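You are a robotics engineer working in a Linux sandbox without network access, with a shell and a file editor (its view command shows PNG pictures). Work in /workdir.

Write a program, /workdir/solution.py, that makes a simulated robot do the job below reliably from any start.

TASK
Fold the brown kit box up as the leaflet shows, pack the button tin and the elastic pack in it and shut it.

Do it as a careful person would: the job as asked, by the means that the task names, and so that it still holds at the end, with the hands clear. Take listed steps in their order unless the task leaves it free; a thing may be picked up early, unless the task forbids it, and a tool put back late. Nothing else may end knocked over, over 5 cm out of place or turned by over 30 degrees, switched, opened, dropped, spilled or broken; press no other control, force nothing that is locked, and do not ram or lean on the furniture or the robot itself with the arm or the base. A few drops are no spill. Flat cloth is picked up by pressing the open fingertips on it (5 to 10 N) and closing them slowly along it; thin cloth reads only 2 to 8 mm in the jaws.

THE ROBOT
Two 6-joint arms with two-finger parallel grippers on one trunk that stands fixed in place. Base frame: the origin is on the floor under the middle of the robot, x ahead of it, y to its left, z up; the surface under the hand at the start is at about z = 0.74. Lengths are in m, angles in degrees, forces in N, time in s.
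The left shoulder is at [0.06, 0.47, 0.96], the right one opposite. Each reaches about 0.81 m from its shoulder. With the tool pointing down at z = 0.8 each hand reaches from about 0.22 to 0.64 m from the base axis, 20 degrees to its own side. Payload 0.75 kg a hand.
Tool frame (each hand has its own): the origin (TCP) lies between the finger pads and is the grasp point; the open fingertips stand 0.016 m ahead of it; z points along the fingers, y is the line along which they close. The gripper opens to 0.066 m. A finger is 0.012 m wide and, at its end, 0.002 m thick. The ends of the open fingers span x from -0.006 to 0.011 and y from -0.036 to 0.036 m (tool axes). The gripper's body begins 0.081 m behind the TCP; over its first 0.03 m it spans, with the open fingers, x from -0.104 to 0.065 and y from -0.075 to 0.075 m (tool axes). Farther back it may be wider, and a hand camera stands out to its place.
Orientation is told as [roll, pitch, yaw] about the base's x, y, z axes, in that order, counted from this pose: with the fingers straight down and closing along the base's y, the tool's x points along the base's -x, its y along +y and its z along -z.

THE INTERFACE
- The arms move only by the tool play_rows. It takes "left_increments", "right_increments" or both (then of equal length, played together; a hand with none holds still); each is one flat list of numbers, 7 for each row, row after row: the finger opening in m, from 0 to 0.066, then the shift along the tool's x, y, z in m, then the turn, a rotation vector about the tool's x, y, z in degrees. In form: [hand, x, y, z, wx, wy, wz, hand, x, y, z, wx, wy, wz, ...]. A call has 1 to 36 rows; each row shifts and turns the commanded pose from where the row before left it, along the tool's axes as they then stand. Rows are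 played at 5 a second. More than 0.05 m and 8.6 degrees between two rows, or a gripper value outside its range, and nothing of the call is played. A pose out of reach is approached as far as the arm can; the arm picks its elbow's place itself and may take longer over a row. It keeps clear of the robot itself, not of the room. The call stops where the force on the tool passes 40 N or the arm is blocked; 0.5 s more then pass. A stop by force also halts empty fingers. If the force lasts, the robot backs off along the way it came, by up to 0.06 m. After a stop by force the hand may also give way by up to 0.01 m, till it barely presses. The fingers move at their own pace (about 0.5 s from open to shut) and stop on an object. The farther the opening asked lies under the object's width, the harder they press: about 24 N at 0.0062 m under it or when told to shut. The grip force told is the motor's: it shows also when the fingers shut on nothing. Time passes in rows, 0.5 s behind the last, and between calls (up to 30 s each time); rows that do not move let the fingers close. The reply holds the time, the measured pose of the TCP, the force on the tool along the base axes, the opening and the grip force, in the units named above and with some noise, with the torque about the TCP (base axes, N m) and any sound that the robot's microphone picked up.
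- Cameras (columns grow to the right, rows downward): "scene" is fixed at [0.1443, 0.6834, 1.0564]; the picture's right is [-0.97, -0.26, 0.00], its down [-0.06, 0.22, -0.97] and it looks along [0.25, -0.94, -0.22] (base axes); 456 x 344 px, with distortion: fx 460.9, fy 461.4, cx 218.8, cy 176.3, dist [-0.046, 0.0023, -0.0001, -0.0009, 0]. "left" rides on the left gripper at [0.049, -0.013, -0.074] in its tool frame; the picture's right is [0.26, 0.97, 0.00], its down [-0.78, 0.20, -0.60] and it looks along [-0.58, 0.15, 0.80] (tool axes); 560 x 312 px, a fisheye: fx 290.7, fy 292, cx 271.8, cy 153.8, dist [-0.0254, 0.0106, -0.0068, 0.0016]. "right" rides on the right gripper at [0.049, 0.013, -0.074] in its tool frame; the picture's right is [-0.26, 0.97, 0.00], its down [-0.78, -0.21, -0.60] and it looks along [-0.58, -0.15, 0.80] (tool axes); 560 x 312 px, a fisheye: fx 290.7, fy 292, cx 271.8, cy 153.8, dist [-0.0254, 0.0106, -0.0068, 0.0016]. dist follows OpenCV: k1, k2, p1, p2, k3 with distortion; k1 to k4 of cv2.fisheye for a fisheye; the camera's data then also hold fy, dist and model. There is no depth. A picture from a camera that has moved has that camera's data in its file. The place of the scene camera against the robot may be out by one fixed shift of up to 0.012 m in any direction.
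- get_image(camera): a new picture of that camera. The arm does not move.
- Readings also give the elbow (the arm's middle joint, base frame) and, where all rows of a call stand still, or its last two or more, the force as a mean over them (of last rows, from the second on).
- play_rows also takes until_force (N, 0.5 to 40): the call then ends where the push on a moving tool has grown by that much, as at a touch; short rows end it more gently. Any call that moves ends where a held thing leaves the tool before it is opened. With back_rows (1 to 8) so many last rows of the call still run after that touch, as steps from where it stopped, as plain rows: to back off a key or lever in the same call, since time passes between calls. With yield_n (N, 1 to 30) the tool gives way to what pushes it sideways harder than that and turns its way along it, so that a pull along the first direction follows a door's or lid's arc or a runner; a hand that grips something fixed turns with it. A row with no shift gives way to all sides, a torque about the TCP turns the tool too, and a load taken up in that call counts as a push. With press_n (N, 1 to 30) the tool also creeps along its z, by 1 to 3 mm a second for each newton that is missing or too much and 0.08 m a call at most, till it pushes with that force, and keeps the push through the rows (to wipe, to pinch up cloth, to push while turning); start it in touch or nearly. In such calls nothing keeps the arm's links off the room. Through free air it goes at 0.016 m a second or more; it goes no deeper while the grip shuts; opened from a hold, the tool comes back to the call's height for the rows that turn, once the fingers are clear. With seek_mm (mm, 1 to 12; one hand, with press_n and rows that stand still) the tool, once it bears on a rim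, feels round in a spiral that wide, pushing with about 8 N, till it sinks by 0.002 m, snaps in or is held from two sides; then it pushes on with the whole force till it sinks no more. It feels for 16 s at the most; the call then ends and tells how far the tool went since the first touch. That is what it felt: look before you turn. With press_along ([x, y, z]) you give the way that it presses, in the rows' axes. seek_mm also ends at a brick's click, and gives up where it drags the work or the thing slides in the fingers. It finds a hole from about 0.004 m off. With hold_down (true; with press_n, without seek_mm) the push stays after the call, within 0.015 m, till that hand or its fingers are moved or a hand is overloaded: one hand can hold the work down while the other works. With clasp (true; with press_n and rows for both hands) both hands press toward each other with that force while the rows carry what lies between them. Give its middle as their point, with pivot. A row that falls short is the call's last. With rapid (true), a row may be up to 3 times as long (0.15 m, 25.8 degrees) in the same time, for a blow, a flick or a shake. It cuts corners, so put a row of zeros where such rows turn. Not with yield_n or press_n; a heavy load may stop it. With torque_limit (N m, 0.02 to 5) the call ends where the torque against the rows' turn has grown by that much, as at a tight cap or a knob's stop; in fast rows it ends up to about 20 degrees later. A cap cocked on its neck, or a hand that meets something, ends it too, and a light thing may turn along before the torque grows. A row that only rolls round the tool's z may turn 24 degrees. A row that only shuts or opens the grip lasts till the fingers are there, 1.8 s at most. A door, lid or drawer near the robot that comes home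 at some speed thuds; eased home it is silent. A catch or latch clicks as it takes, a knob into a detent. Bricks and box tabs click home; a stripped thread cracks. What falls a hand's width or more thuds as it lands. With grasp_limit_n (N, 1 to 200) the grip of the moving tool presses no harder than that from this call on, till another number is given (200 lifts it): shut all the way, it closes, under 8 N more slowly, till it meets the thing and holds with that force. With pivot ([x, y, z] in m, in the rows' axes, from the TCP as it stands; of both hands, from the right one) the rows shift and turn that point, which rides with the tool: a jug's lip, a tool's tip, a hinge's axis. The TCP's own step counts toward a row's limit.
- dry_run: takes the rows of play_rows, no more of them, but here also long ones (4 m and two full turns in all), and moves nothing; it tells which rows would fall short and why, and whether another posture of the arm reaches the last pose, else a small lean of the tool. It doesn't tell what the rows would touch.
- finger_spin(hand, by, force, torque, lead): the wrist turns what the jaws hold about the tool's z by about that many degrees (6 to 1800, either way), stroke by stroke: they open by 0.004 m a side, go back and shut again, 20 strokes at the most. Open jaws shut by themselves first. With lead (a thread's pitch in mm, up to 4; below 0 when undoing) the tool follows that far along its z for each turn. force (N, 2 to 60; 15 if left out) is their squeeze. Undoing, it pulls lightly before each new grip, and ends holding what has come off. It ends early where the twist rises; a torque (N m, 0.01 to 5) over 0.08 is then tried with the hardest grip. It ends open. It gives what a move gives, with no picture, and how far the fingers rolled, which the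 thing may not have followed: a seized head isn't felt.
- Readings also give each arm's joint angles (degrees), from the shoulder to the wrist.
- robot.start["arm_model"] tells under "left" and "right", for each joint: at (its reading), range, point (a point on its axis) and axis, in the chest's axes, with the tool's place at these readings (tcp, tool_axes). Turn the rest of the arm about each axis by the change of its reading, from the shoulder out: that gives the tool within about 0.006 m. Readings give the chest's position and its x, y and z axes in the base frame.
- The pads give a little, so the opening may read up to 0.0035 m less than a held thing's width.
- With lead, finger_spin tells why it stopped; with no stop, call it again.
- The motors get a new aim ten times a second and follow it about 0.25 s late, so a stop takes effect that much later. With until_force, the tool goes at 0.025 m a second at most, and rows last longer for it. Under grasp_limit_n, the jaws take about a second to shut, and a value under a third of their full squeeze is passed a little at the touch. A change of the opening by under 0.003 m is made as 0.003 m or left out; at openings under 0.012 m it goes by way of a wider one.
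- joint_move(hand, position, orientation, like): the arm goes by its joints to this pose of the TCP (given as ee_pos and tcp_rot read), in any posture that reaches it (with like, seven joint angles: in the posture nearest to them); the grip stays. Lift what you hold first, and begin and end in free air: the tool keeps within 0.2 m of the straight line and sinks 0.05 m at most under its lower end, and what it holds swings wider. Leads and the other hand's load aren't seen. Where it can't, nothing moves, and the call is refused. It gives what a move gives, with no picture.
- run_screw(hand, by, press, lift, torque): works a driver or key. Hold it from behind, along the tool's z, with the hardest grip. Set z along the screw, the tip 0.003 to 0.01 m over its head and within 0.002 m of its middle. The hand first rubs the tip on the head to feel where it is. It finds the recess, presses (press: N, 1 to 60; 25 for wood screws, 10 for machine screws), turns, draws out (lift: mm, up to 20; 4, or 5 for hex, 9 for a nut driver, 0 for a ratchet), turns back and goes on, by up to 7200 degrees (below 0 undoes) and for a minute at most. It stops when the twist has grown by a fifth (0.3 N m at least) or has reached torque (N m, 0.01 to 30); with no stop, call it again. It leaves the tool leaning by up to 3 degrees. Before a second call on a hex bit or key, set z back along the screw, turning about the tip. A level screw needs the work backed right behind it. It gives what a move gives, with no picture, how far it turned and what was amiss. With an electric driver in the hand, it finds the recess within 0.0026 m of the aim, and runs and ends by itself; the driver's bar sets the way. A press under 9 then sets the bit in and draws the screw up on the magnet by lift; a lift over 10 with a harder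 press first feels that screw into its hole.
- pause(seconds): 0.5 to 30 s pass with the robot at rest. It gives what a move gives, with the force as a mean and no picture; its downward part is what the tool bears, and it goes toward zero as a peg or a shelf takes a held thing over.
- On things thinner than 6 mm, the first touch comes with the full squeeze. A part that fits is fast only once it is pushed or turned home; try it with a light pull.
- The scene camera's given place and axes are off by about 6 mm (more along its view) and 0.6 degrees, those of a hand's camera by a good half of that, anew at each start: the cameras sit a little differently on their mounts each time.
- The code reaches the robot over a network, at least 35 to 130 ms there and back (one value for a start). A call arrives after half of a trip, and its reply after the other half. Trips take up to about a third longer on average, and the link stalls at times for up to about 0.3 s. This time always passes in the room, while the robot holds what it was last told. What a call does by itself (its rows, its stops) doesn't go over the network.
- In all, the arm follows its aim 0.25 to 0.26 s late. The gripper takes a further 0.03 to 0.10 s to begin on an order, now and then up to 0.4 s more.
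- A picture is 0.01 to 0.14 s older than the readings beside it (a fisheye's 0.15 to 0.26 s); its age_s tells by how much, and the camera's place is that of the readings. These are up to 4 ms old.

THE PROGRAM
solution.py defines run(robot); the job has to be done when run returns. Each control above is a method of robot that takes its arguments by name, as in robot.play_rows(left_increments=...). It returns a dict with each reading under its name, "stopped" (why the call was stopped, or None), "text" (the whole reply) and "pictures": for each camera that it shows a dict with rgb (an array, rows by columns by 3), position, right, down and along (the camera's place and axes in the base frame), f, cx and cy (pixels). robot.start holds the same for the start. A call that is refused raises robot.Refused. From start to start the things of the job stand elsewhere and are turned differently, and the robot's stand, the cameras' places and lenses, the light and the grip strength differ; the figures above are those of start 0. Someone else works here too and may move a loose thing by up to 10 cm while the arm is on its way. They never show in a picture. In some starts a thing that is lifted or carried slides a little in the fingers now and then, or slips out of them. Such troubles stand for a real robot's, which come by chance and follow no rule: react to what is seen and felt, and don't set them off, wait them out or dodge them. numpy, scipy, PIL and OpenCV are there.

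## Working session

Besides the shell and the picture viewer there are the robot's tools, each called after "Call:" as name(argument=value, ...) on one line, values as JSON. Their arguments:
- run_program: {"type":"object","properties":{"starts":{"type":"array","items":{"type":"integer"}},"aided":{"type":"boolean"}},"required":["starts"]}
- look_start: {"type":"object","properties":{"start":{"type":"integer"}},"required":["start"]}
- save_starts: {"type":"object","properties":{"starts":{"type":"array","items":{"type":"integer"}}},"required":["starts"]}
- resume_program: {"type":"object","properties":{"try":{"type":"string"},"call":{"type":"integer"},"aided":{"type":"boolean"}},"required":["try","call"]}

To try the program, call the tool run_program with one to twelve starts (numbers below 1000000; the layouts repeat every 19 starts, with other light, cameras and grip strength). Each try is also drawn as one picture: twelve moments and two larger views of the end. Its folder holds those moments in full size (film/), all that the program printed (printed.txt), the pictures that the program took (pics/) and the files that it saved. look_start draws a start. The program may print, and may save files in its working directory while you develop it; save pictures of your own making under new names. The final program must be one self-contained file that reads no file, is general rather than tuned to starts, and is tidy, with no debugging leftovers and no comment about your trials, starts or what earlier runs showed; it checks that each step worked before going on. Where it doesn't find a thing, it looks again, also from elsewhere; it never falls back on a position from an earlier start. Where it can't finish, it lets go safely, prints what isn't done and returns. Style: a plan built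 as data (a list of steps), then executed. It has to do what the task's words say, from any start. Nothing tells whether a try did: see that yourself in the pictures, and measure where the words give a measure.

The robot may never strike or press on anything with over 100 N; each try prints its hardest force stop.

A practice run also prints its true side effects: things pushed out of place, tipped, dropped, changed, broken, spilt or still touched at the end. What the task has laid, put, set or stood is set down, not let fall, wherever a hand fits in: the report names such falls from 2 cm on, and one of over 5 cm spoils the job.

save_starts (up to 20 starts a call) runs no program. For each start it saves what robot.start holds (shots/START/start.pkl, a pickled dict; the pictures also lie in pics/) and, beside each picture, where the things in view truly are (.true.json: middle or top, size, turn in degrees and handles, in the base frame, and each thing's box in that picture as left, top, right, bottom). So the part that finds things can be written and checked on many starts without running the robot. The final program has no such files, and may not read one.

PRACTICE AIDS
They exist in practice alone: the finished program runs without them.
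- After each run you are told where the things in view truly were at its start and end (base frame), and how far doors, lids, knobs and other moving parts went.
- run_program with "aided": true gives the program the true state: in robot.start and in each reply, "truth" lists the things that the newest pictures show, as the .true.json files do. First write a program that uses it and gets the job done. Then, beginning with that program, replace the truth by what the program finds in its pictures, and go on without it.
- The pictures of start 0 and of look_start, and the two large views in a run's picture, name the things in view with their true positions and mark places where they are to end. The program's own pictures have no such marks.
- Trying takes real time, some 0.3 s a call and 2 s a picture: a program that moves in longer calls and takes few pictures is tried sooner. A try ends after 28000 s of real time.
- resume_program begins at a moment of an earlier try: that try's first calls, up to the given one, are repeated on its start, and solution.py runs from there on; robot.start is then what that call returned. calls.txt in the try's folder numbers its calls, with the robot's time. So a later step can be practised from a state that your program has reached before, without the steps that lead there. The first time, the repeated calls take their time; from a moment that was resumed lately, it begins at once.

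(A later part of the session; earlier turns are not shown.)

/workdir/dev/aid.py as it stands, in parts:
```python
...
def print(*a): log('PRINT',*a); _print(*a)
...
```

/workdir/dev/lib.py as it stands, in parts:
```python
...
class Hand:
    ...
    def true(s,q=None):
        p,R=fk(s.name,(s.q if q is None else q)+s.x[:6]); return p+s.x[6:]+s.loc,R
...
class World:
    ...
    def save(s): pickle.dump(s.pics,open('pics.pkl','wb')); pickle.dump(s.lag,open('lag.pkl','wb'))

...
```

Call:
run_program(starts=[219,220,221,222,223,224,225,226,227], aided=false)

```text
start 219: the program ran to its end; ended at 804 s after 558 calls; force stops 0; side effects: none; picture: runs/101_start219/film.png
truly, at the start (base frame, m): brown kit box middle [0.407, -0.047, 0.741], turned 153.0 degrees; button tin middle [0.415, 0.329, 0.755], turned 71.0 degrees; brown kit box inside top [0.406, -0.049, 0.743], turned 153.0 degrees; elastic pack middle [0.338, 0.361, 0.755], turned 62.0 degrees; notions tray middle [0.377, 0.345, 0.746], turned 67.0 degrees; brown kit box right side middle [0.299, 0.008, 0.741], turned to 0.0 degrees (shut 90.0, open 0.0); brown kit box back wall middle [0.356, -0.146, 0.741], turned to -0.0 degrees (shut 90.0, open 0.0); brown kit box right back ear middle [0.248, -0.091, 0.741], turned to 0.0 degrees (shut 90.0, open 0.0); brown kit box front wall middle [0.457, 0.052, 0.741], turned to -0.0 degrees (shut 90.0, open 0.0); brown kit box right front ear middle [0.35, 0.108, 0.741], turned to -0.0 degrees (shut 90.0, open 0.0); brown kit box left side middle [0.514, -0.103, 0.741], turned to 0.0 degrees (shut 90.0, open 0.0); brown kit box wall top middle [0.47, 0.076, 0.741], turned to -0.0 degrees (shut 90.0, open 0.0); brown kit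 box left back ear middle [0.464, -0.201, 0.741], turned to 0.0 degrees (shut 90.0, open 0.0); brown kit box lid middle [0.307, -0.241, 0.741], turned to 0.0 degrees (shut 90.0, open 0.0); brown kit box inner wall middle [0.483, 0.101, 0.741], turned to -0.0 degrees (shut 90.0, open 0.0); brown kit box right lid wing middle [0.207, -0.193, 0.741], turned to 0.0 degrees (shut 90.0, open 0.0)
truly, at the end (base frame, m): brown kit box wall top middle [0.341, -0.03, 0.79], turned to 90.9 degrees (shut 90.0, open 0.0); brown kit box front wall middle [0.341, -0.026, 0.766], turned to 89.4 degrees (shut 90.0, open 0.0); brown kit box lid flap middle [0.341, -0.038, 0.772], turned to 87.6 degrees (shut 90.0, open 0.0); brown kit box back wall middle [0.346, -0.201, 0.766], turned to 87.4 degrees (shut 90.0, open 0.0); brown kit box lid middle [0.343, -0.12, 0.791], turned to 92.0 degrees (shut 90.0, open 0.0); brown kit box right lid wing middle [0.251, -0.12, 0.772], turned to 89.1 degrees (shut 90.0, open 0.0); brown kit box right side middle [0.247, -0.116, 0.766], turned to 90.2 degrees (shut 90.0, open 0.0); brown kit box left side middle [0.44, -0.11, 0.766], turned to 89.5 degrees (shut 90.0, open 0.0); notions tray middle [0.377, 0.345, 0.746], turned 67.0 degrees; kit box leaflet middle [0.722, -0.031, 0.873], turned -73.0 degrees
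truly, parts that move: brown kit box right side turns from 90 (shut) to 0 (open) degrees: 0 at the start, 0 to 152.6 on the way, 90.2 at the end; brown kit box back wall turns from 90 (shut) to 0 (open) degrees: -0 at the start, -1.7 to 90.5 on the way, 87.4 at the end; brown kit box right back ear turns from 90 (shut) to 0 (open) degrees: 0 at the start, -51.9 to 153.9 on the way, 89.4 at the end; brown kit box front wall turns from 90 (shut) to 0 (open) degrees: -0 at the start, -0 to 90.5 on the way, 89.4 at the end; brown kit box right front ear turns from 90 (shut) to 0 (open) degrees: -0 at the start, -47.8 to 146.7 on the way, 89.6 at the end; brown kit box left side turns from 90 (shut) to 0 (open) degrees: 0 at the start, 0 to 147.7 on the way, 89.5 at the end; brown kit box wall top turns from 90 (shut) to 0 (open) degrees: -0 at the start, -0 to 101.2 on the way, 90.9 at the end; brown kit box left back ear turns from 90 (shut) to 0 (open) degrees: 0 at the start, -31.9 to 150.9 on the way, 89.4 at the end
The box is folded, packed and shut.

start 220: the program ran to its end; ended at 811 s after 560 calls; force stops 0; side effects: none; picture: runs/101_start220/film.png
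truly, at the start (base frame, m): brown kit box middle [0.453, -0.21, 0.741], turned -177.0 degrees; button tin middle [0.374, 0.091, 0.755], turned -21.0 degrees; brown kit box inside top [0.453, -0.212, 0.743], turned -177.0 degrees; elastic pack middle [0.409, 0.167, 0.755], turned -30.0 degrees; brown kit box back wall middle [0.458, -0.321, 0.741], turned to -0.0 degrees (shut 90.0, open 0.0); brown kit box right side middle [0.332, -0.216, 0.741], turned to 0.0 degrees (shut 90.0, open 0.0); brown kit box right back ear middle [0.337, -0.326, 0.741], turned to 0.0 degrees (shut 90.0, open 0.0); brown kit box front wall middle [0.448, -0.099, 0.741], turned to -0.0 degrees (shut 90.0, open 0.0); brown kit box left side middle [0.574, -0.204, 0.741], turned to 0.0 degrees (shut 90.0, open 0.0); brown kit box left back ear middle [0.579, -0.315, 0.741], turned to 0.0 degrees (shut 90.0, open 0.0); brown kit box wall top middle [0.446, -0.071, 0.741], turned to -0.0 degrees (shut 90.0, open 0.0); brown kit box right front ear middle [0.327, -0.103, 0.741], turned to -0.0 degrees (shut 90.0, open 0.0); brown kit box inner wall middle [0.445, -0.044, 0.741], turned to -0.0 degrees (shut 90.0, open 0.0); brown kit box lid middle [0.463, -0.427, 0.741], turned to 0.0 degrees (shut 90.0, open 0.0); brown kit box left front ear middle [0.568, -0.092, 0.741], turned to -0.0 degrees (shut 90.0, open 0.0); brown kit box right lid wing middle [0.352, -0.436, 0.741], turned to 0.0 degrees (shut 90.0, open 0.0)
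truly, at the end (base frame, m): brown kit box wall top middle [0.34, -0.029, 0.79], turned to 91.3 degrees (shut 90.0, open 0.0); notions tray middle [0.392, 0.13, 0.746], turned -25.0 degrees; brown kit box front wall middle [0.34, -0.026, 0.766], turned to 89.4 degrees (shut 90.0, open 0.0); brown kit box lid flap middle [0.34, -0.037, 0.773], turned to 87.7 degrees (shut 90.0, open 0.0); brown kit box back wall middle [0.347, -0.2, 0.766], turned to 87.3 degrees (shut 90.0, open 0.0); brown kit box lid middle [0.344, -0.12, 0.792], turned to 91.8 degrees (shut 90.0, open 0.0); brown kit box right lid wing middle [0.251, -0.12, 0.773], turned to 88.8 degrees (shut 90.0, open 0.0); brown kit box right side middle [0.247, -0.116, 0.766], turned to 90.1 degrees (shut 90.0, open 0.0); brown kit box left side middle [0.44, -0.109, 0.766], turned to 89.6 degrees (shut 90.0, open 0.0)
truly, parts that move: brown kit box back wall turns from 90 (shut) to 0 (open) degrees: -0 at the start, -1.7 to 90.5 on the way, 87.3 at the end; brown kit box right side turns from 90 (shut) to 0 (open) degrees: 0 at the start, 0 to 152.5 on the way, 90.1 at the end; brown kit box right back ear turns from 90 (shut) to 0 (open) degrees: 0 at the start, -51.3 to 153.2 on the way, 89.4 at the end; brown kit box front wall turns from 90 (shut) to 0 (open) degrees: -0 at the start, -0 to 90.5 on the way, 89.4 at the end; brown kit box left side turns from 90 (shut) to 0 (open) degrees: 0 at the start, 0 to 147.5 on the way, 89.6 at the end; brown kit box left back ear turns from 90 (shut) to 0 (open) degrees: 0 at the start, -31.2 to 151.7 on the way, 89.4 at the end; brown kit box wall top turns from 90 (shut) to 0 (open) degrees: -0 at the start, -0 to 101.1 on the way, 91.3 at the end; brown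 kit box right front ear turns from 90 (shut) to 0 (open) degrees: -0 at the start, -48.8 to 146 on the way, 89.6 at the end
The box is folded, packed and shut.

start 221: the program ran to its end; ended at 804 s after 568 calls; force stops 0; side effects: none; picture: runs/101_start221/film.png
truly, at the start (base frame, m): brown kit box middle [0.412, -0.047, 0.741], turned 164.0 degrees; button tin middle [0.44, 0.3, 0.755], turned 96.0 degrees; brown kit box inside top [0.412, -0.049, 0.743], turned 164.0 degrees; elastic pack middle [0.356, 0.297, 0.755], turned 87.0 degrees; notions tray middle [0.398, 0.299, 0.746], turned 92.0 degrees; brown kit box right side middle [0.296, -0.013, 0.741], turned to 0.0 degrees (shut 90.0, open 0.0); brown kit box right back ear middle [0.265, -0.119, 0.741], turned to 0.0 degrees (shut 90.0, open 0.0); brown kit box back wall middle [0.381, -0.154, 0.741], turned to -0.0 degrees (shut 90.0, open 0.0); brown kit box front wall middle [0.444, 0.06, 0.741], turned to -0.0 degrees (shut 90.0, open 0.0); brown kit box right front ear middle [0.328, 0.095, 0.741], turned to -0.0 degrees (shut 90.0, open 0.0); brown kit box inner wall middle [0.459, 0.113, 0.741], turned to -0.0 degrees (shut 90.0, open 0.0); brown kit box wall top middle [0.452, 0.086, 0.741], turned to -0.0 degrees (shut 90.0, open 0.0); brown kit box left side middle [0.529, -0.081, 0.741], turned to 0.0 degrees (shut 90.0, open 0.0); brown kit box left back ear middle [0.497, -0.188, 0.741], turned to 0.0 degrees (shut 90.0, open 0.0); brown kit box right lid wing middle [0.243, -0.227, 0.741], turned to 0.0 degrees (shut 90.0, open 0.0); brown kit box lid middle [0.351, -0.256, 0.741], turned to 0.0 degrees (shut 90.0, open 0.0)
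truly, at the end (base frame, m): brown kit box wall top middle [0.34, -0.032, 0.79], turned to 91.4 degrees (shut 90.0, open 0.0); brown kit box front wall middle [0.34, -0.028, 0.766], turned to 89.4 degrees (shut 90.0, open 0.0); brown kit box lid flap middle [0.34, -0.04, 0.771], turned to 87.3 degrees (shut 90.0, open 0.0); brown kit box inner wall middle [0.34, -0.035, 0.766], turned to 87.8 degrees (shut 90.0, open 0.0); brown kit box back wall middle [0.346, -0.203, 0.766], turned to 87.4 degrees (shut 90.0, open 0.0); brown kit box lid middle [0.343, -0.122, 0.791], turned to 92.2 degrees (shut 90.0, open 0.0); notions tray middle [0.398, 0.298, 0.746], turned 92.0 degrees; brown kit box right lid wing middle [0.251, -0.122, 0.772], turned to 89.1 degrees (shut 90.0, open 0.0); brown kit box left side middle [0.439, -0.112, 0.766], turned to 89.5 degrees (shut 90.0, open 0.0); brown kit box right side middle [0.247, -0.119, 0.766], turned to 90.3 degrees (shut 90.0, open 0.0); kit box leaflet middle [0.745, 0.026, 0.873], turned -89.0 degrees
truly, parts that move: brown kit box right side turns from 90 (shut) to 0 (open) degrees: 0 at the start, 0 to 153.4 on the way, 90.3 at the end; brown kit box right back ear turns from 90 (shut) to 0 (open) degrees: 0 at the start, -54.6 to 153.9 on the way, 89.4 at the end; brown kit box back wall turns from 90 (shut) to 0 (open) degrees: -0 at the start, -1.7 to 90.5 on the way, 87.4 at the end; brown kit box front wall turns from 90 (shut) to 0 (open) degrees: -0 at the start, -0 to 90.5 on the way, 89.4 at the end; brown kit box right front ear turns from 90 (shut) to 0 (open) degrees: -0 at the start, -51.6 to 146.7 on the way, 89.6 at the end; brown kit box inner wall turns from 90 (shut) to 0 (open) degrees: -0 at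 the start, -0 to 109.6 on the way, 87.8 at the end; brown kit box wall top turns from 90 (shut) to 0 (open) degrees: -0 at the start, -0 to 102 on the way, 91.4 at the end; brown kit box left side turns from 90 (shut) to 0 (open) degrees: 0 at the start, 0 to 148.4 on the way, 89.5 at the end
The box is folded, packed and shut.

start 222: the program ran to its end; ended at 891 s after 604 calls; force stops 0; side effects: none; picture: runs/101_start222/film.png
truly, at the start (base frame, m): brown kit box middle [0.343, -0.135, 0.741], turned 176.0 degrees; button tin middle [0.401, 0.27, 0.755], turned 98.0 degrees; brown kit box inside top [0.343, -0.137, 0.743], turned 176.0 degrees; elastic pack middle [0.317, 0.264, 0.755], turned 89.0 degrees; brown kit box front wall middle [0.351, -0.024, 0.741], turned to -0.0 degrees (shut 90.0, open 0.0); brown kit box right side middle [0.222, -0.126, 0.741], turned to 0.0 degrees (shut 90.0, open 0.0); brown kit box back wall middle [0.335, -0.246, 0.741], turned to -0.0 degrees (shut 90.0, open 0.0); brown kit box left side middle [0.464, -0.143, 0.741], turned to 0.0 degrees (shut 90.0, open 0.0); brown kit box wall top middle [0.353, 0.004, 0.741], turned to -0.0 degrees (shut 90.0, open 0.0); brown kit box right front ear middle [0.231, -0.014, 0.741], turned to -0.0 degrees (shut 90.0, open 0.0); brown kit box right back ear middle [0.215, -0.237, 0.741], turned to 0.0 degrees (shut 90.0, open 0.0); brown kit box inner wall middle [0.355, 0.031, 0.741], turned to -0.0 degrees (shut 90.0, open 0.0); brown kit box left front ear middle [0.472, -0.031, 0.741], turned to -0.0 degrees (shut 90.0, open 0.0); brown kit box left back ear middle [0.456, -0.254, 0.741], turned to 0.0 degrees (shut 90.0, open 0.0); notions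 tray middle [0.359, 0.267, 0.746], turned 94.0 degrees; brown kit box lid middle [0.328, -0.352, 0.741], turned to 0.0 degrees (shut 90.0, open 0.0)
truly, at the end (base frame, m): brown kit box wall top middle [0.34, -0.022, 0.79], turned to 91.2 degrees (shut 90.0, open 0.0); brown kit box front wall middle [0.34, -0.019, 0.766], turned to 89.4 degrees (shut 90.0, open 0.0); brown kit box lid flap middle [0.341, -0.03, 0.772], turned to 87.5 degrees (shut 90.0, open 0.0); brown kit box back wall middle [0.361, -0.192, 0.766], turned to 87.4 degrees (shut 90.0, open 0.0); notions tray middle [0.359, 0.267, 0.746], turned 94.0 degrees; brown kit box lid middle [0.351, -0.112, 0.791], turned to 92.0 degrees (shut 90.0, open 0.0); brown kit box right lid wing middle [0.259, -0.12, 0.772], turned to 88.5 degrees (shut 90.0, open 0.0); brown kit box right side middle [0.255, -0.117, 0.766], turned to 89.7 degrees (shut 90.0, open 0.0); brown kit box left side middle [0.446, -0.093, 0.766], turned to 89.5 degrees (shut 90.0, open 0.0); kit box leaflet middle [0.644, -0.148, 0.873], turned -74.0 degrees
truly, parts that move: brown kit box front wall turns from 90 (shut) to 0 (open) degrees: -0 at the start, -0 to 90.5 on the way, 89.4 at the end; brown kit box right side turns from 90 (shut) to 0 (open) degrees: 0 at the start, 0 to 151.8 on the way, 89.7 at the end; brown kit box back wall turns from 90 (shut) to 0 (open) degrees: -0 at the start, -1.7 to 90.7 on the way, 87.4 at the end; brown kit box left side turns from 90 (shut) to 0 (open) degrees: 0 at the start, 0 to 148.5 on the way, 89.5 at the end; brown kit box wall top turns from 90 (shut) to 0 (open) degrees: -0 at the start, -0 to 101.5 on the way, 91.2 at the end; brown kit box right front ear turns from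 90 (shut) to 0 (open) degrees: -0 at the start, -48.6 to 148 on the way, 89.6 at the end; brown kit box right back ear turns from 90 (shut) to 0 (open) degrees: 0 at the start, -48.5 to 154.1 on the way, 89.4 at the end; brown kit box inner wall turns from 90 (shut) to 0 (open) degrees: -0 at the start, -0 to 109.5 on the way, 88 at the end
shut the lid: the lid is held up
The box is folded, packed and shut.

start 223: the program ran to its end; ended at 826 s after 554 calls; force stops 0; side effects: none; picture: runs/101_start223/film.png
truly, at the start (base frame, m): brown kit box middle [0.346, -0.139, 0.741], turned -179.0 degrees; button tin middle [0.355, 0.258, 0.755], turned 171.0 degrees; brown kit box inside top [0.346, -0.141, 0.743], turned -179.0 degrees; elastic pack middle [0.336, 0.176, 0.755], turned 162.0 degrees; brown kit box front wall middle [0.344, -0.028, 0.741], turned to -0.0 degrees (shut 90.0, open 0.0); brown kit box wall top middle [0.343, 0.0, 0.741], turned to -0.0 degrees (shut 90.0, open 0.0); brown kit box right side middle [0.225, -0.142, 0.741], turned to -0.0 degrees (shut 90.0, open 0.0); brown kit box left side middle [0.467, -0.137, 0.741], turned to 0.0 degrees (shut 90.0, open 0.0); brown kit box right front ear middle [0.223, -0.03, 0.741], turned to -0.0 degrees (shut 90.0, open 0.0); brown kit box inner wall middle [0.342, 0.027, 0.741], turned to -0.0 degrees (shut 90.0, open 0.0); brown kit box back wall middle [0.349, -0.251, 0.741], turned to -0.0 degrees (shut 90.0, open 0.0); brown kit box left front ear middle [0.465, -0.024, 0.741], turned to -0.0 degrees (shut 90.0, open 0.0); notions tray middle [0.346, 0.217, 0.746], turned 167.0 degrees; brown kit box right back ear middle [0.228, -0.253, 0.741],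 turned to 0.0 degrees (shut 90.0, open 0.0); brown kit box left back ear middle [0.47, -0.247, 0.741], turned to 0.0 degrees (shut 90.0, open 0.0); brown kit box lid middle [0.351, -0.357, 0.741], turned to 0.0 degrees (shut 90.0, open 0.0)
truly, at the end (base frame, m): brown kit box wall top middle [0.343, -0.021, 0.79], turned to 91.9 degrees (shut 90.0, open 0.0); notions tray middle [0.345, 0.217, 0.746], turned 167.0 degrees; brown kit box front wall middle [0.342, -0.018, 0.766], turned to 89.4 degrees (shut 90.0, open 0.0); brown kit box lid flap middle [0.343, -0.03, 0.77], turned to 86.9 degrees (shut 90.0, open 0.0); brown kit box inner wall middle [0.343, -0.025, 0.766], turned to 87.3 degrees (shut 90.0, open 0.0); brown kit box back wall middle [0.351, -0.192, 0.766], turned to 87.4 degrees (shut 90.0, open 0.0); brown kit box lid middle [0.347, -0.112, 0.79], turned to 92.7 degrees (shut 90.0, open 0.0); brown kit box right lid wing middle [0.254, -0.113, 0.771], turned to 88.0 degrees (shut 90.0, open 0.0); brown kit box right side middle [0.25, -0.11, 0.766], turned to 90.1 degrees (shut 90.0, open 0.0); brown kit box left side middle [0.443, -0.1, 0.766], turned to 89.5 degrees (shut 90.0, open 0.0); kit box leaflet middle [0.734, -0.05, 0.873], turned -101.0 degrees
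truly, parts that move: brown kit box front wall turns from 90 (shut) to 0 (open) degrees: -0 at the start, -0 to 90.5 on the way, 89.4 at the end; brown kit box wall top turns from 90 (shut) to 0 (open) degrees: -0 at the start, -0 to 100.1 on the way, 91.9 at the end; brown kit box right side turns from 90 (shut) to 0 (open) degrees: -0 at the start, -0 to 152.5 on the way, 90.1 at the end; brown kit box left side turns from 90 (shut) to 0 (open) degrees: 0 at the start, 0 to 145.3 on the way, 89.5 at the end; brown kit box right front ear turns from 90 (shut) to 0 (open) degrees: -0 at the start, -46.7 to 148.3 on the way, 89.6 at the end; brown kit box inner wall turns from 90 (shut) to 0 (open) degrees: -0 at the start, -0 to 98.7 on the way, 87.3 at the end; brown kit box back wall turns from 90 (shut) to 0 (open) degrees: -0 at the start, -1.7 to 90.5 on the way, 87.4 at the end; brown kit box left front ear turns from 90 (shut) to 0 (open) degrees: -0 at the start, -25.3 to 145.6 on the way, 89.6 at the end
The box is folded, packed and shut.

start 224: the program ran to its end; ended at 789 s after 563 calls; force stops 0; side effects: none; picture: runs/101_start224/film.png
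truly, at the start (base frame, m): brown kit box middle [0.329, -0.136, 0.741], turned 159.0 degrees; button tin middle [0.353, 0.207, 0.755], turned -3.0 degrees; brown kit box inside top [0.328, -0.137, 0.743], turned 159.0 degrees; elastic pack middle [0.363, 0.29, 0.755], turned -12.0 degrees; notions tray middle [0.358, 0.248, 0.746], turned -7.0 degrees; brown kit box back wall middle [0.289, -0.239, 0.741], turned to -0.0 degrees (shut 90.0, open 0.0); brown kit box front wall middle [0.369, -0.032, 0.741], turned to -0.0 degrees (shut 90.0, open 0.0); brown kit box right side middle [0.216, -0.092, 0.741], turned to 0.0 degrees (shut 90.0, open 0.0); brown kit box left side middle [0.442, -0.18, 0.741], turned to 0.0 degrees (shut 90.0, open 0.0); brown kit box wall top middle [0.38, -0.006, 0.741], turned to -0.0 degrees (shut 90.0, open 0.0); brown kit box inner wall middle [0.39, 0.019, 0.741], turned to -0.0 degrees (shut 90.0, open 0.0); brown kit box right back ear middle [0.176, -0.195, 0.741], turned to 0.0 degrees (shut 90.0, open 0.0); brown kit box left back ear middle [0.401, -0.283, 0.741], turned to 0.0 degrees (shut 90.0, open 0.0); brown kit box right front ear middle [0.257, 0.013, 0.741], turned to -0.0 degrees (shut 90.0, open 0.0); brown kit box left front ear middle [0.483, -0.075, 0.741], turned to -0.0 degrees (shut 90.0, open 0.0); brown kit box lid middle [0.25, -0.338, 0.741], turned to 0.0 degrees (shut 90.0, open 0.0)
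truly, at the end (base frame, m): brown kit box wall top middle [0.339, -0.028, 0.79], turned to 91.2 degrees (shut 90.0, open 0.0); brown kit box front wall middle [0.339, -0.025, 0.766], turned to 89.4 degrees (shut 90.0, open 0.0); brown kit box lid flap middle [0.339, -0.036, 0.772], turned to 87.5 degrees (shut 90.0, open 0.0); brown kit box back wall middle [0.348, -0.199, 0.766], turned to 87.4 degrees (shut 90.0, open 0.0); notions tray middle [0.358, 0.248, 0.746], turned -7.0 degrees; brown kit box lid middle [0.344, -0.119, 0.791], turned to 92.0 degrees (shut 90.0, open 0.0); brown kit box right lid wing middle [0.251, -0.12, 0.772], turned to 88.0 degrees (shut 90.0, open 0.0); brown kit box right side middle [0.247, -0.117, 0.766], turned to 90.2 degrees (shut 90.0, open 0.0); brown kit box left side middle [0.44, -0.106, 0.766], turned to 89.6 degrees (shut 90.0, open 0.0); kit box leaflet middle [0.647, -0.111, 0.873], turned -86.0 degrees
truly, parts that move: brown kit box back wall turns from 90 (shut) to 0 (open) degrees: -0 at the start, -1.7 to 90.5 on the way, 87.4 at the end; brown kit box front wall turns from 90 (shut) to 0 (open) degrees: -0 at the start, -0 to 90.5 on the way, 89.4 at the end; brown kit box right side turns from 90 (shut) to 0 (open) degrees: 0 at the start, 0 to 153.3 on the way, 90.2 at the end; brown kit box left side turns from 90 (shut) to 0 (open) degrees: 0 at the start, 0 to 147.8 on the way, 89.6 at the end; brown kit box wall top turns from 90 (shut) to 0 (open) degrees: -0 at the start, -0 to 100.6 on the way, 91.2 at the end; brown kit box inner wall turns from 90 (shut) to 0 (open) degrees: -0 at the start, -0 to 110 on the way, 87.9 at the end; brown kit box right back ear turns from 90 (shut) to 0 (open) degrees: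 0 at the start, -54.1 to 158.1 on the way, 89.5 at the end; brown kit box left back ear turns from 90 (shut) to 0 (open) degrees: 0 at the start, -32.4 to 149.2 on the way, 89.4 at the end
The box is folded, packed and shut.

start 225: the program ran to its end; ended at 805 s after 553 calls; force stops 0; side effects: none; picture: runs/101_start225/film.png
truly, at the start (base frame, m): brown kit box middle [0.384, -0.229, 0.741], turned 180.0 degrees; button tin middle [0.453, 0.174, 0.755], turned 177.0 degrees; brown kit box inside top [0.384, -0.231, 0.743], turned 180.0 degrees; elastic pack middle [0.443, 0.09, 0.755], turned 168.0 degrees; brown kit box left back ear middle [0.504, -0.341, 0.741], turned to 0.0 degrees (shut 90.0, open 0.0); brown kit box back wall middle [0.383, -0.34, 0.741], turned to -0.0 degrees (shut 90.0, open 0.0); brown kit box left lid wing middle [0.493, -0.45, 0.741], turned to 0.0 degrees (shut 90.0, open 0.0); brown kit box lid middle [0.382, -0.446, 0.741], turned to 0.0 degrees (shut 90.0, open 0.0); brown kit box left side middle [0.505, -0.23, 0.741], turned to 0.0 degrees (shut 90.0, open 0.0); brown kit box inner wall middle [0.385, -0.062, 0.741], turned to -0.0 degrees (shut 90.0, open 0.0); notions tray middle [0.448, 0.132, 0.746], turned 173.0 degrees; brown kit box lid flap middle [0.381, -0.548, 0.741], turned to 0.0 degrees (shut 90.0, open 0.0); brown kit box right front ear middle [0.263, -0.116, 0.741], turned to -0.0 degrees (shut 90.0, open 0.0); brown kit box wall top middle [0.385, -0.09, 0.741], turned to -0.0 degrees (shut 90.0, open 0.0); brown kit box right back ear middle [0.262, -0.339, 0.741], turned to 0.0 degrees (shut 90.0, open 0.0); brown kit box right lid wing middle [0.271, -0.449, 0.741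], turned to 0.0 degrees (shut 90.0, open 0.0)
truly, at the end (base frame, m): brown kit box wall top middle [0.338, -0.024, 0.79], turned to 93.1 degrees (shut 90.0, open 0.0); brown kit box front wall middle [0.338, -0.021, 0.766], turned to 89.4 degrees (shut 90.0, open 0.0); brown kit box lid flap middle [0.338, -0.032, 0.774], turned to 87.9 degrees (shut 90.0, open 0.0); notions tray middle [0.448, 0.132, 0.746], turned 173.0 degrees; brown kit box back wall middle [0.344, -0.195, 0.766], turned to 87.3 degrees (shut 90.0, open 0.0); brown kit box lid middle [0.341, -0.115, 0.792], turned to 91.5 degrees (shut 90.0, open 0.0); brown kit box right lid wing middle [0.248, -0.114, 0.773], turned to 88.8 degrees (shut 90.0, open 0.0); brown kit box right side middle [0.244, -0.111, 0.766], turned to 89.9 degrees (shut 90.0, open 0.0); brown kit box left side middle [0.437, -0.104, 0.766], turned to 89.7 degrees (shut 90.0, open 0.0)
truly, parts that move: brown kit box left back ear turns from 90 (shut) to 0 (open) degrees: 0 at the start, -30.5 to 153.1 on the way, 89.4 at the end; brown kit box back wall turns from 90 (shut) to 0 (open) degrees: -0 at the start, -1.7 to 90.7 on the way, 87.3 at the end; brown kit box left lid wing turns from 90 (shut) to 0 (open) degrees: 0 at the start, 0 to 147.5 on the way, 88 at the end; brown kit box lid turns from 90 (shut) to 0 (open) degrees: 0 at the start, -6.3 to 91.8 on the way, 91.5 at the end; brown kit box left side turns from 90 (shut) to 0 (open) degrees: 0 at the start, 0 to 147.4 on the way, 89.7 at the end; brown kit box inner wall turns from 90 (shut) to 0 (open) degrees: -0 at the start, -0 to 100.1 on the way, 86 at the end; brown kit box lid flap turns from 90 (shut) to 0 (open) degrees: 0 at the start, -22.4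 to 142.7 on the way, 87.9 at the end; brown kit box right front ear turns from 90 (shut) to 0 (open) degrees: -0 at the start, -47.1 to 145.8 on the way, 89.6 at the end
The box is folded, packed and shut.

start 226: the program ran to its end; ended at 766 s after 560 calls; force stops 0; side effects: none; picture: runs/101_start226/film.png
truly, at the start (base frame, m): brown kit box middle [0.358, -0.217, 0.741], turned -172.0 degrees; button tin middle [0.419, 0.142, 0.755], turned 48.0 degrees; brown kit box inside top [0.358, -0.219, 0.743], turned -172.0 degrees; elastic pack middle [0.361, 0.202, 0.755], turned 39.0 degrees; notions tray middle [0.39, 0.172, 0.746], turned 44.0 degrees; brown kit box front wall middle [0.341, -0.107, 0.741], turned to -0.0 degrees (shut 90.0, open 0.0); brown kit box left side middle [0.478, -0.199, 0.741], turned to 0.0 degrees (shut 90.0, open 0.0); brown kit box back wall middle [0.374, -0.327, 0.741], turned to -0.0 degrees (shut 90.0, open 0.0); brown kit box right side middle [0.238, -0.235, 0.741], turned to 0.0 degrees (shut 90.0, open 0.0); brown kit box inner wall middle [0.333, -0.053, 0.741], turned to -0.0 degrees (shut 90.0, open 0.0); brown kit box wall top middle [0.337, -0.08, 0.741], turned to -0.0 degrees (shut 90.0, open 0.0); brown kit box left front ear middle [0.461, -0.088, 0.741], turned to -0.0 degrees (shut 90.0, open 0.0); brown kit box right front ear middle [0.222, -0.124, 0.741], turned to -0.0 degrees (shut 90.0, open 0.0); brown kit box left back ear middle [0.494, -0.309, 0.741], turned to 0.0 degrees (shut 90.0, open 0.0); brown kit box right back ear middle [0.255, -0.345, 0.741], turned to 0.0 degrees (shut 90.0, open 0.0); brown kit box lid middle [0.39, -0.432, 0.741], turned to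 0.0 degrees (shut 90.0, open 0.0)
truly, at the end (base frame, m): brown kit box wall top middle [0.343, -0.036, 0.79], turned to 91.1 degrees (shut 90.0, open 0.0); notions tray middle [0.39, 0.172, 0.746], turned 44.0 degrees; brown kit box front wall middle [0.342, -0.033, 0.766], turned to 89.4 degrees (shut 90.0, open 0.0); brown kit box lid flap middle [0.343, -0.044, 0.773], turned to 87.8 degrees (shut 90.0, open 0.0); brown kit box back wall middle [0.347, -0.207, 0.766], turned to 87.3 degrees (shut 90.0, open 0.0); brown kit box lid middle [0.345, -0.127, 0.792], turned to 91.7 degrees (shut 90.0, open 0.0); brown kit box right lid wing middle [0.253, -0.126, 0.773], turned to 89.5 degrees (shut 90.0, open 0.0); brown kit box right side middle [0.248, -0.122, 0.766], turned to 89.9 degrees (shut 90.0, open 0.0); brown kit box left side middle [0.442, -0.117, 0.766], turned to 89.5 degrees (shut 90.0, open 0.0); kit box leaflet middle [0.671, -0.277, 0.873], turned -79.0 degrees; yellow t-shirt middle [0.709, 0.265, 0.776], its own corners (two of the hem, then the upper outer ends) [[0.705, 0.344, 0.745], [0.713, 0.272, 0.745], [0.611, 0.216, 0.745], [0.786, 0.32, 0.745]], the middle of its top edge [0.686, 0.181, 0.749], 21% lying open; laundry tray middle [0.7, 0.268, 0.777], turned 180.0 degrees
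truly, parts that move: brown kit box front wall turns from 90 (shut) to 0 (open) degrees: -0 at the start, -0 to 90.5 on the way, 89.4 at the end; brown kit box left side turns from 90 (shut) to 0 (open) degrees: 0 at the start, 0 to 147.8 on the way, 89.5 at the end; brown kit box back wall turns from 90 (shut) to 0 (open) degrees: -0 at the start, -1.7 to 90.5 on the way, 87.3 at the end; brown kit box right side turns from 90 (shut) to 0 (open) degrees: 0 at the start, 0 to 153 on the way, 89.9 at the end; brown kit box inner wall turns from 90 (shut) to 0 (open) degrees: -0 at the start, -0 to 109.8 on the way, 88.1 at the end; brown kit box wall top turns from 90 (shut) to 0 (open) degrees: -0 at the start, -0 to 100 on the way, 91.1 at the end; brown kit box left front ear turns from 90 (shut) to 0 (open) degrees: -0 at the start, -32.3 to 146.7 on the way, 89.6 at the end; brown kit box right front ear turns from 90 (shut) to 0 (open) degrees: -0 at the start, -49.9 to 151.3 on the way, 89.6 at the end
The box is folded, packed and shut.

start 227: the program ran to its end; ended at 829 s after 599 calls; force stops 0; side effects: none; picture: runs/101_start227/film.png
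truly, at the start (base frame, m): brown kit box middle [0.258, -0.14, 0.741], turned -178.0 degrees; button tin middle [0.351, 0.284, 0.755], turned 166.0 degrees; brown kit box inside top [0.258, -0.141, 0.743], turned -178.0 degrees; elastic pack middle [0.326, 0.204, 0.755], turned 157.0 degrees; brown kit box left front ear middle [0.375, -0.023, 0.741], turned to -0.0 degrees (shut 90.0, open 0.0); brown kit box left side middle [0.379, -0.136, 0.741], turned to 0.0 degrees (shut 90.0, open 0.0); brown kit box front wall middle [0.254, -0.028, 0.741], turned to -0.0 degrees (shut 90.0, open 0.0); brown kit box wall top middle [0.253, -0.001, 0.741], turned to -0.0 degrees (shut 90.0, open 0.0); brown kit box inner wall middle [0.252, 0.027, 0.741], turned to -0.0 degrees (shut 90.0, open 0.0); brown kit box left back ear middle [0.382, -0.246, 0.741], turned to 0.0 degrees (shut 90.0, open 0.0); notions tray middle [0.338, 0.244, 0.746], turned 162.0 degrees; brown kit box back wall middle [0.261, -0.251, 0.741], turned to -0.0 degrees (shut 90.0, open 0.0); kit box leaflet middle [0.639, -0.174, 0.873], turned -92.0 degrees; brown kit box left lid wing middle [0.376, -0.357, 0.741], turned to 0.0 degrees (shut 90.0, open 0.0); brown kit box lid middle [0.264, -0.357, 0.741], turned to 0.0 degrees (shut 90.0, open 0.0); yellow t-shirt middle [0.659, 0.365, 0.776], its own corners (two of the hem, then the upper outer ends) [[0.655, 0.444, 0.745], [0.663, 0.372, 0.745], [0.561, 0.316, 0.745], [0.736, 0.42, 0.745]], the middle of its top edge [0.636, 0.281, 0.749], 21% lying open
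truly, at the end (base frame, m): brown kit box wall top middle [0.345, -0.031, 0.79], turned to 92.8 degrees (shut 90.0, open 0.0); brown kit box front wall middle [0.345, -0.028, 0.766], turned to 89.4 degrees (shut 90.0, open 0.0); brown kit box lid flap middle [0.345, -0.04, 0.77], turned to 87.0 degrees (shut 90.0, open 0.0); brown kit box inner wall middle [0.345, -0.035, 0.766], turned to 86.4 degrees (shut 90.0, open 0.0); notions tray middle [0.338, 0.244, 0.746], turned 162.0 degrees; brown kit box back wall middle [0.351, -0.203, 0.766], turned to 87.4 degrees (shut 90.0, open 0.0); brown kit box lid middle [0.348, -0.122, 0.79], turned to 92.6 degrees (shut 90.0, open 0.0); brown kit box right lid wing middle [0.256, -0.122, 0.771], turned to 88.5 degrees (shut 90.0, open 0.0); brown kit box right side middle [0.251, -0.118, 0.766], turned to 90.2 degrees (shut 90.0, open 0.0); brown kit box left side middle [0.444, -0.112, 0.766], turned to 89.7 degrees (shut 90.0, open 0.0); kit box leaflet middle [0.639, -0.174, 0.873], turned -92.0 degrees; yellow t-shirt middle [0.659, 0.365, 0.776], its own corners (two of the hem, then the upper outer ends) [[0.655, 0.444, 0.745], [0.663, 0.372, 0.745], [0.561, 0.316, 0.745], [0.736, 0.42, 0.745]], the middle of its top edge [0.636, 0.281, 0.749], 21% lying open; laundry tray middle [0.65, 0.368, 0.777], turned -180.0 degrees
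truly, parts that move: brown kit box left front ear turns from 90 (shut) to 0 (open) degrees: -0 at the start, -40.1 to 146.4 on the way, 89.6 at the end; brown kit box left side turns from 90 (shut) to 0 (open) degrees: 0 at the start, 0 to 149.7 on the way, 89.7 at the end; brown kit box front wall turns from 90 (shut) to 0 (open) degrees: -0 at the start, -0 to 90.5 on the way, 89.4 at the end; brown kit box wall top turns from 90 (shut) to 0 (open) degrees: -0 at the start, -0 to 100.4 on the way, 92.8 at the end; brown kit box inner wall turns from 90 (shut) to 0 (open) degrees: -0 at the start, -0 to 109.8 on the way, 86.4 at the end; brown kit box left back ear turns from 90 (shut) to 0 (open) degrees: 0 at the start, -40 to 152.6 on the way, 89.4 at the end; brown kit box back wall turns from 90 (shut) to 0 (open) degrees: -0 at the start, -1.7 to 90.6 on the way, 87.4 at the end; brown kit box left lid wing turns from 90 (shut) to 0 (open) degrees: 0 at the start, 0 to 147 on the way, 87.8 at the end
lift the near side: the ear is not between the fingers
The box is folded, packed and shut.
```

```bash
cd /workdir && cat > dev/sheet_end.py <<'E'
import glob, os, sys
from PIL import Image, ImageDraw
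runs = sorted(glob.glob('runs/100_start*') + glob.glob('runs/101_start*'))
def sheet(pick, name):
    W, H = 373, 208
    out = Image.new('RGB', (W * 4, H * 5))
    for i, r in enumerate(runs):
        pics = sorted(glob.glob(r + '/pics/*.png'))
        p = pick(pics)
        im = Image.open(p).convert('RGB').resize((W, H), Image.LANCZOS)
        ImageDraw.Draw(im).text((3, 3), r[-3:] + ' ' + os.path.basename(p), fill=(255, 255, 0))
        out.paste(im, (i % 4 * W, i // 4 * H))
    out.save(name)
def packed(pics):
    k = max(i for i, p in enumerate(pics) if p.endswith('right.png'))
    while not pics[k].endswith('left.png'):
        k -= 1
    return pics[k]
sheet(packed, 'dev/packed.png')
sheet(lambda p: p[-1], 'dev/ended.png')
E
python3 dev/sheet_end.py; cmp solution.py runs/101_start227/solution.py && echo same
```

```text
same
```

View /workdir/dev/packed.png

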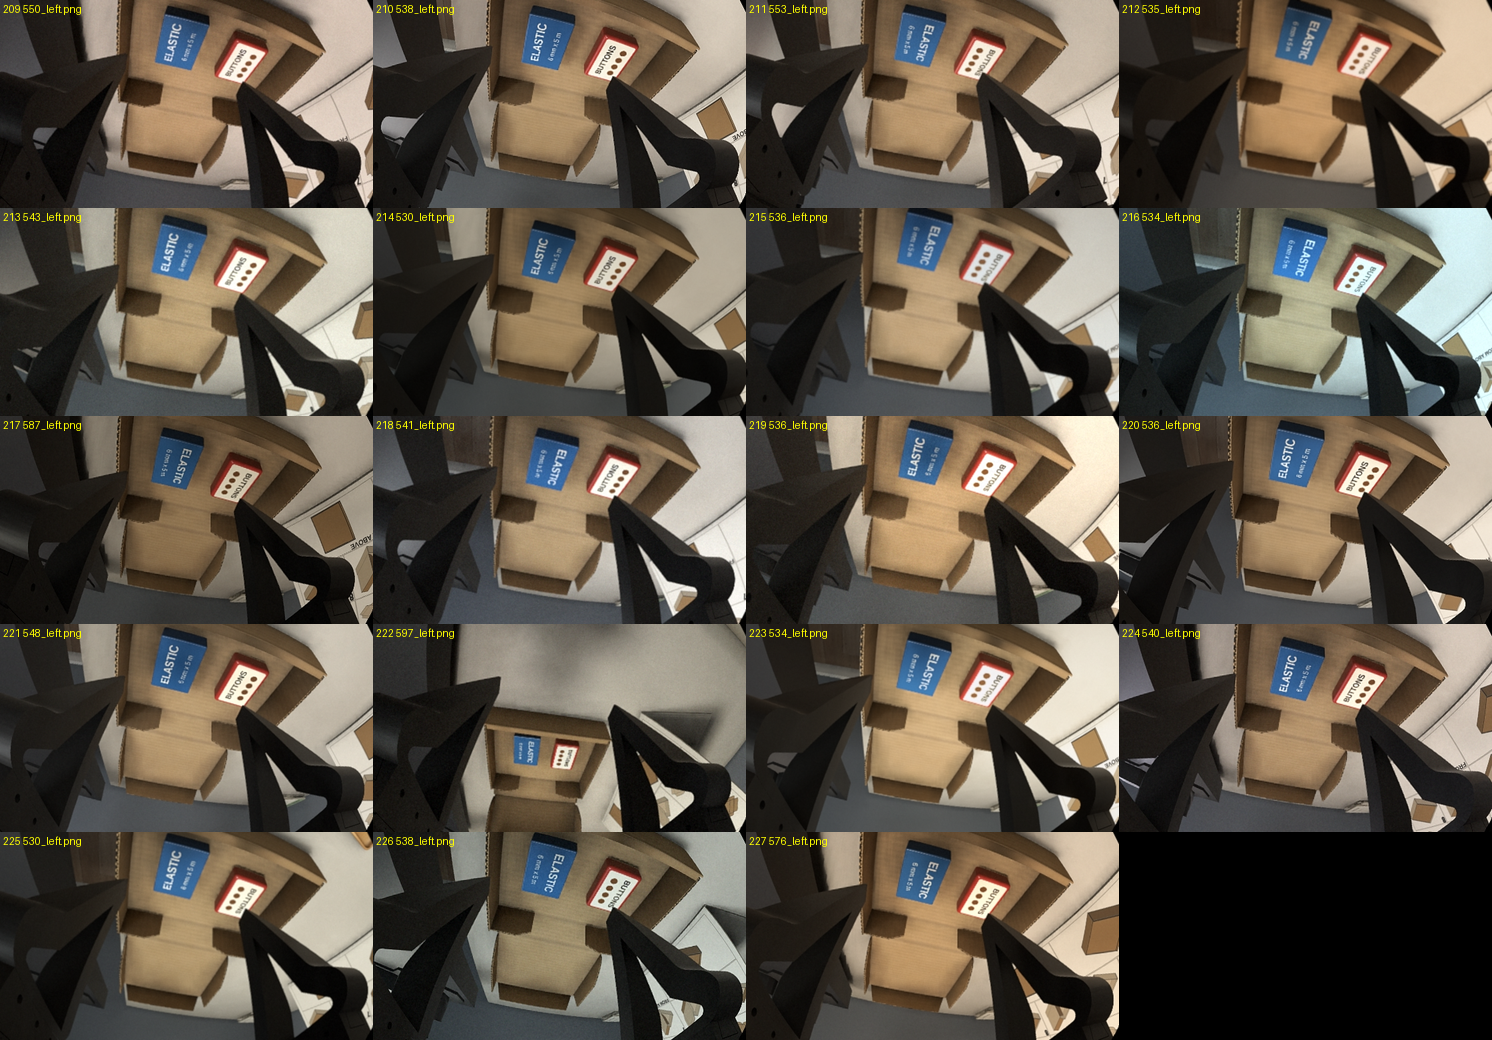

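View /workdir/dev/ended.png

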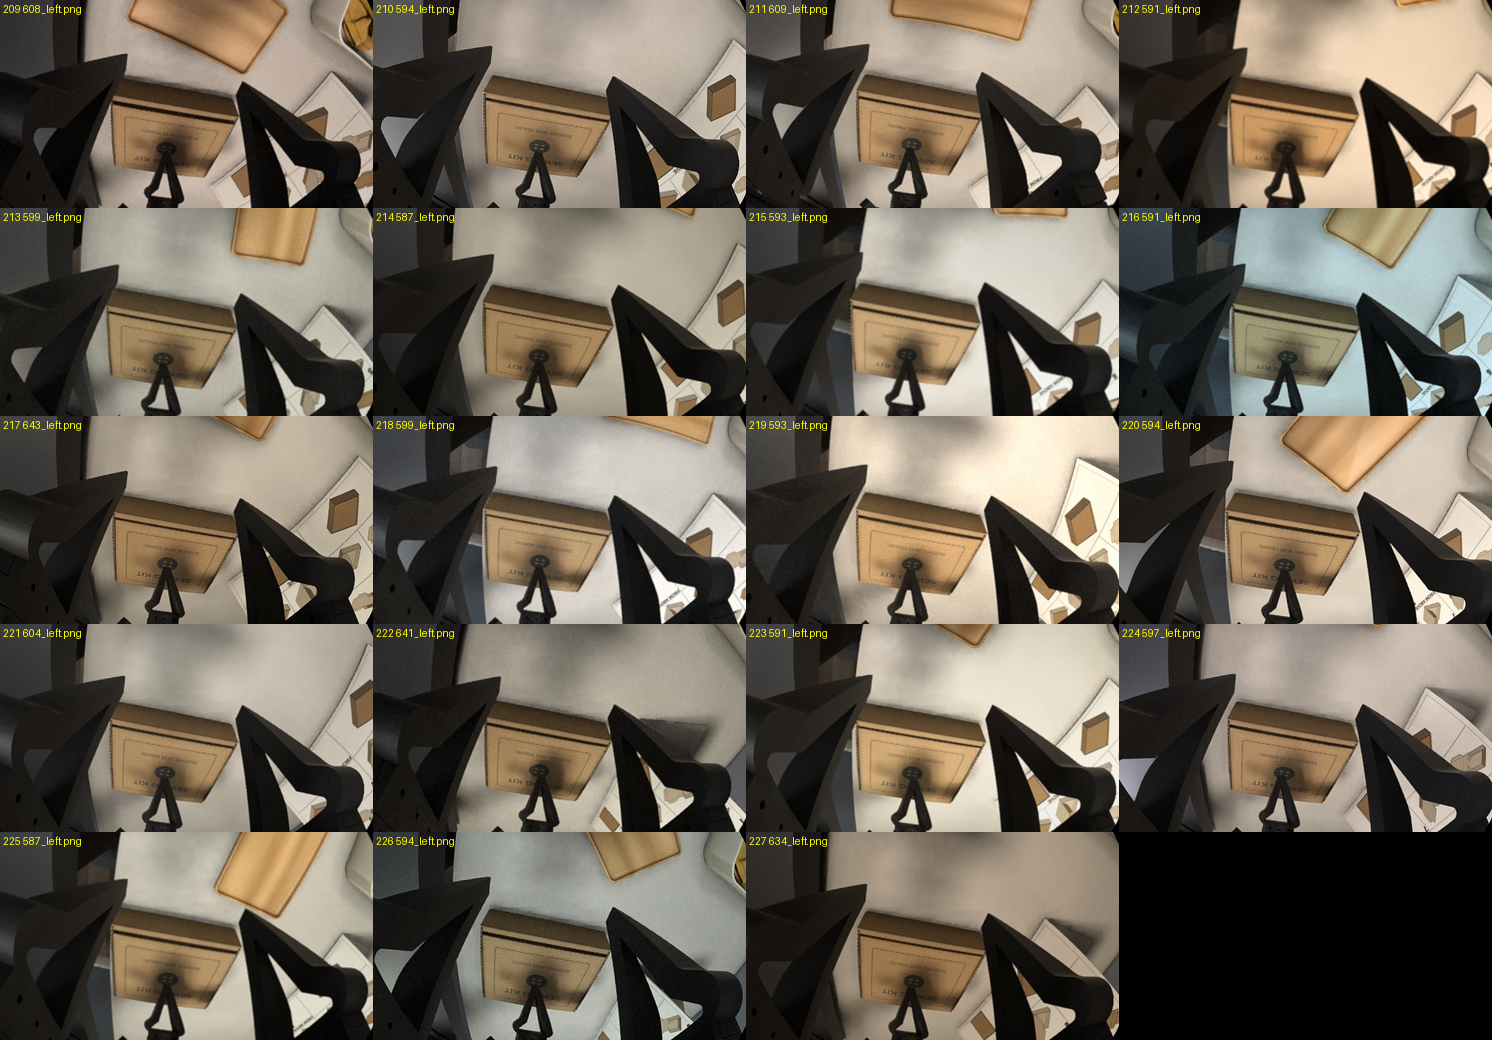

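```bash
cd /workdir && for r in runs/100_start* runs/101_start*; do echo "$r: $(tr '\n' '|' < $r/printed.txt)"; done; grep -n "open(\|import \|pickle\|truth\|imwrite\|\.save" solution.py
```

```text
runs/100_start209: The box is folded, packed and shut.|
runs/100_start210: The box is folded, packed and shut.|
runs/100_start211: The box is folded, packed and shut.|
runs/100_start212: The box is folded, packed and shut.|
runs/100_start213: The box is folded, packed and shut.|
runs/100_start214: The box is folded, packed and shut.|
runs/100_start215: The box is folded, packed and shut.|
runs/100_start216: The box is folded, packed and shut.|
runs/100_start217: fold the far wing in: the wing has sprung back|The box is folded, packed and shut.|
runs/100_start218: The box is folded, packed and shut.|
runs/101_start219: The box is folded, packed and shut.|
runs/101_start220: The box is folded, packed and shut.|
runs/101_start221: The box is folded, packed and shut.|
runs/101_start222: shut the lid: the lid is held up|The box is folded, packed and shut.|
runs/101_start223: The box is folded, packed and shut.|
runs/101_start224: The box is folded, packed and shut.|
runs/101_start225: The box is folded, packed and shut.|
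runs/101_start226: The box is folded, packed and shut.|
runs/101_start227: lift the near side: the ear is not between the fingers|The box is folded, packed and shut.|
7:from contextlib import suppress
8:from dataclasses import dataclass, replace
9:from itertools import combinations
11:import cv2
12:import numpy as np
13:from scipy.spatial.transform import Rotation
```

```bash
cd /workdir && python3 - <<'E'
import glob, json
ends = {209:(.652,-.130),210:(.707,-.037),211:(.703,-.139),213:(.698,-.170),214:(.750,-.019),217:(.668,-.045),219:(.722,-.031),221:(.745,.026),222:(.644,-.148),223:(.734,-.050),224:(.647,-.111),226:(.671,-.277),227:(.639,-.174)}
def walk(o):
    if isinstance(o, dict):
        if 'leaflet' in str(o.get('name', '')): yield o
        for k, v in o.items():
            if 'leaflet' in k and isinstance(v, dict): yield v
            else: yield from walk(v)
    elif isinstance(o, list):
        for v in o: yield from walk(v)
found = {}
for f in glob.glob('shots/*/**/*.true.json', recursive=True):
    s = int(f.split('/')[1])
    for o in walk(json.load(open(f))):
        m = o.get('middle') or o.get('top')
        if m: found.setdefault(s % 19, set()).add(tuple(round(x, 3) for x in m[:2]))
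for s, e in ends.items(): print(s, e, found.get(s % 19))
E
cmp solution.py dev/solution_100.py && echo final-ok
```

```text
209 (0.652, -0.13) None
210 (0.707, -0.037) None
211 (0.703, -0.139) None
213 (0.698, -0.17) None
214 (0.75, -0.019) None
217 (0.668, -0.045) None
219 (0.722, -0.031) None
221 (0.745, 0.026) None
222 (0.644, -0.148) None
223 (0.734, -0.05) None
224 (0.647, -0.111) None
226 (0.671, -0.277) None
227 (0.639, -0.174) None
final-ok
```

```bash
cd /workdir && ls shots | head -30 | tr '\n' ' '; find . -name "*.true.json" | wc -l; f=$(find . -name "*.true.json" | head -1); echo $f; grep -l leaflet $(find . -name "*.true.json" | head -300) | head -3; head -c 500 $f
```

```text
0 1 10 11 12 13 14 15 16 17 18 2 3 4 5 6 7 8 9 57
./shots/3/pics/000_scene.true.json
./shots/13/pics/000_scene.true.json
./shots/13/pics/000_right.true.json
./shots/13/pics/000_left.true.json
{"time_s": 0.0, "things": [{"name": "brown kit box", "centre": [0.449, -0.103, 0.741], "size": [0.193, 0.173, 0.003], "yaw": -180.0, "tilt": 0, "foot_top_z": [0.74, 0.743], "box": [187, 160, 264, 201]}, {"name": "button tin", "centre": [0.456, 0.234, 0.755], "size": [0.066, 0.044, 0.02], "yaw": 40.0, "tilt": 0, "foot_top_z": [0.745, 0.765], "box": [168, 236, 198, 258]}, {"name": "brown kit box inside", "top": [0.449, -0.104, 0.743], "size": [0.166, 0.136], "yaw": -180.0}, {"name": "elastic pack"
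```

```bash
cd /workdir && python3 - <<'E'
import glob, json, math
ends = {209:(.652,-.130),210:(.707,-.037),211:(.703,-.139),213:(.698,-.170),214:(.750,-.019),217:(.668,-.045),219:(.722,-.031),221:(.745,.026),222:(.644,-.148),223:(.734,-.050),224:(.647,-.111),226:(.671,-.277),227:(.639,-.174)}
found = {}
for f in glob.glob('shots/*/pics/*.true.json'):
    for t in json.load(open(f))['things']:
        if 'leaflet' in t['name']: found[int(f.split('/')[1]) % 19] = (t['centre'][:2], t['yaw'])
for s, e in ends.items():
    a = found.get(s % 19)
    print(s, e, a, a and round(1000 * math.dist(a[0], e), 1))
E
```

```text
209 (0.652, -0.13) None None
210 (0.707, -0.037) None None
211 (0.703, -0.139) None None
213 (0.698, -0.17) None None
214 (0.75, -0.019) None None
217 (0.668, -0.045) None None
219 (0.722, -0.031) None None
221 (0.745, 0.026) None None
222 (0.644, -0.148) ([0.644, -0.148], -74.0) 0.0
223 (0.734, -0.05) None None
224 (0.647, -0.111) ([0.647, -0.111], -86.0) 0.0
226 (0.671, -0.277) None None
227 (0.639, -0.174) ([0.639, -0.174], -92.0) 0.0
```

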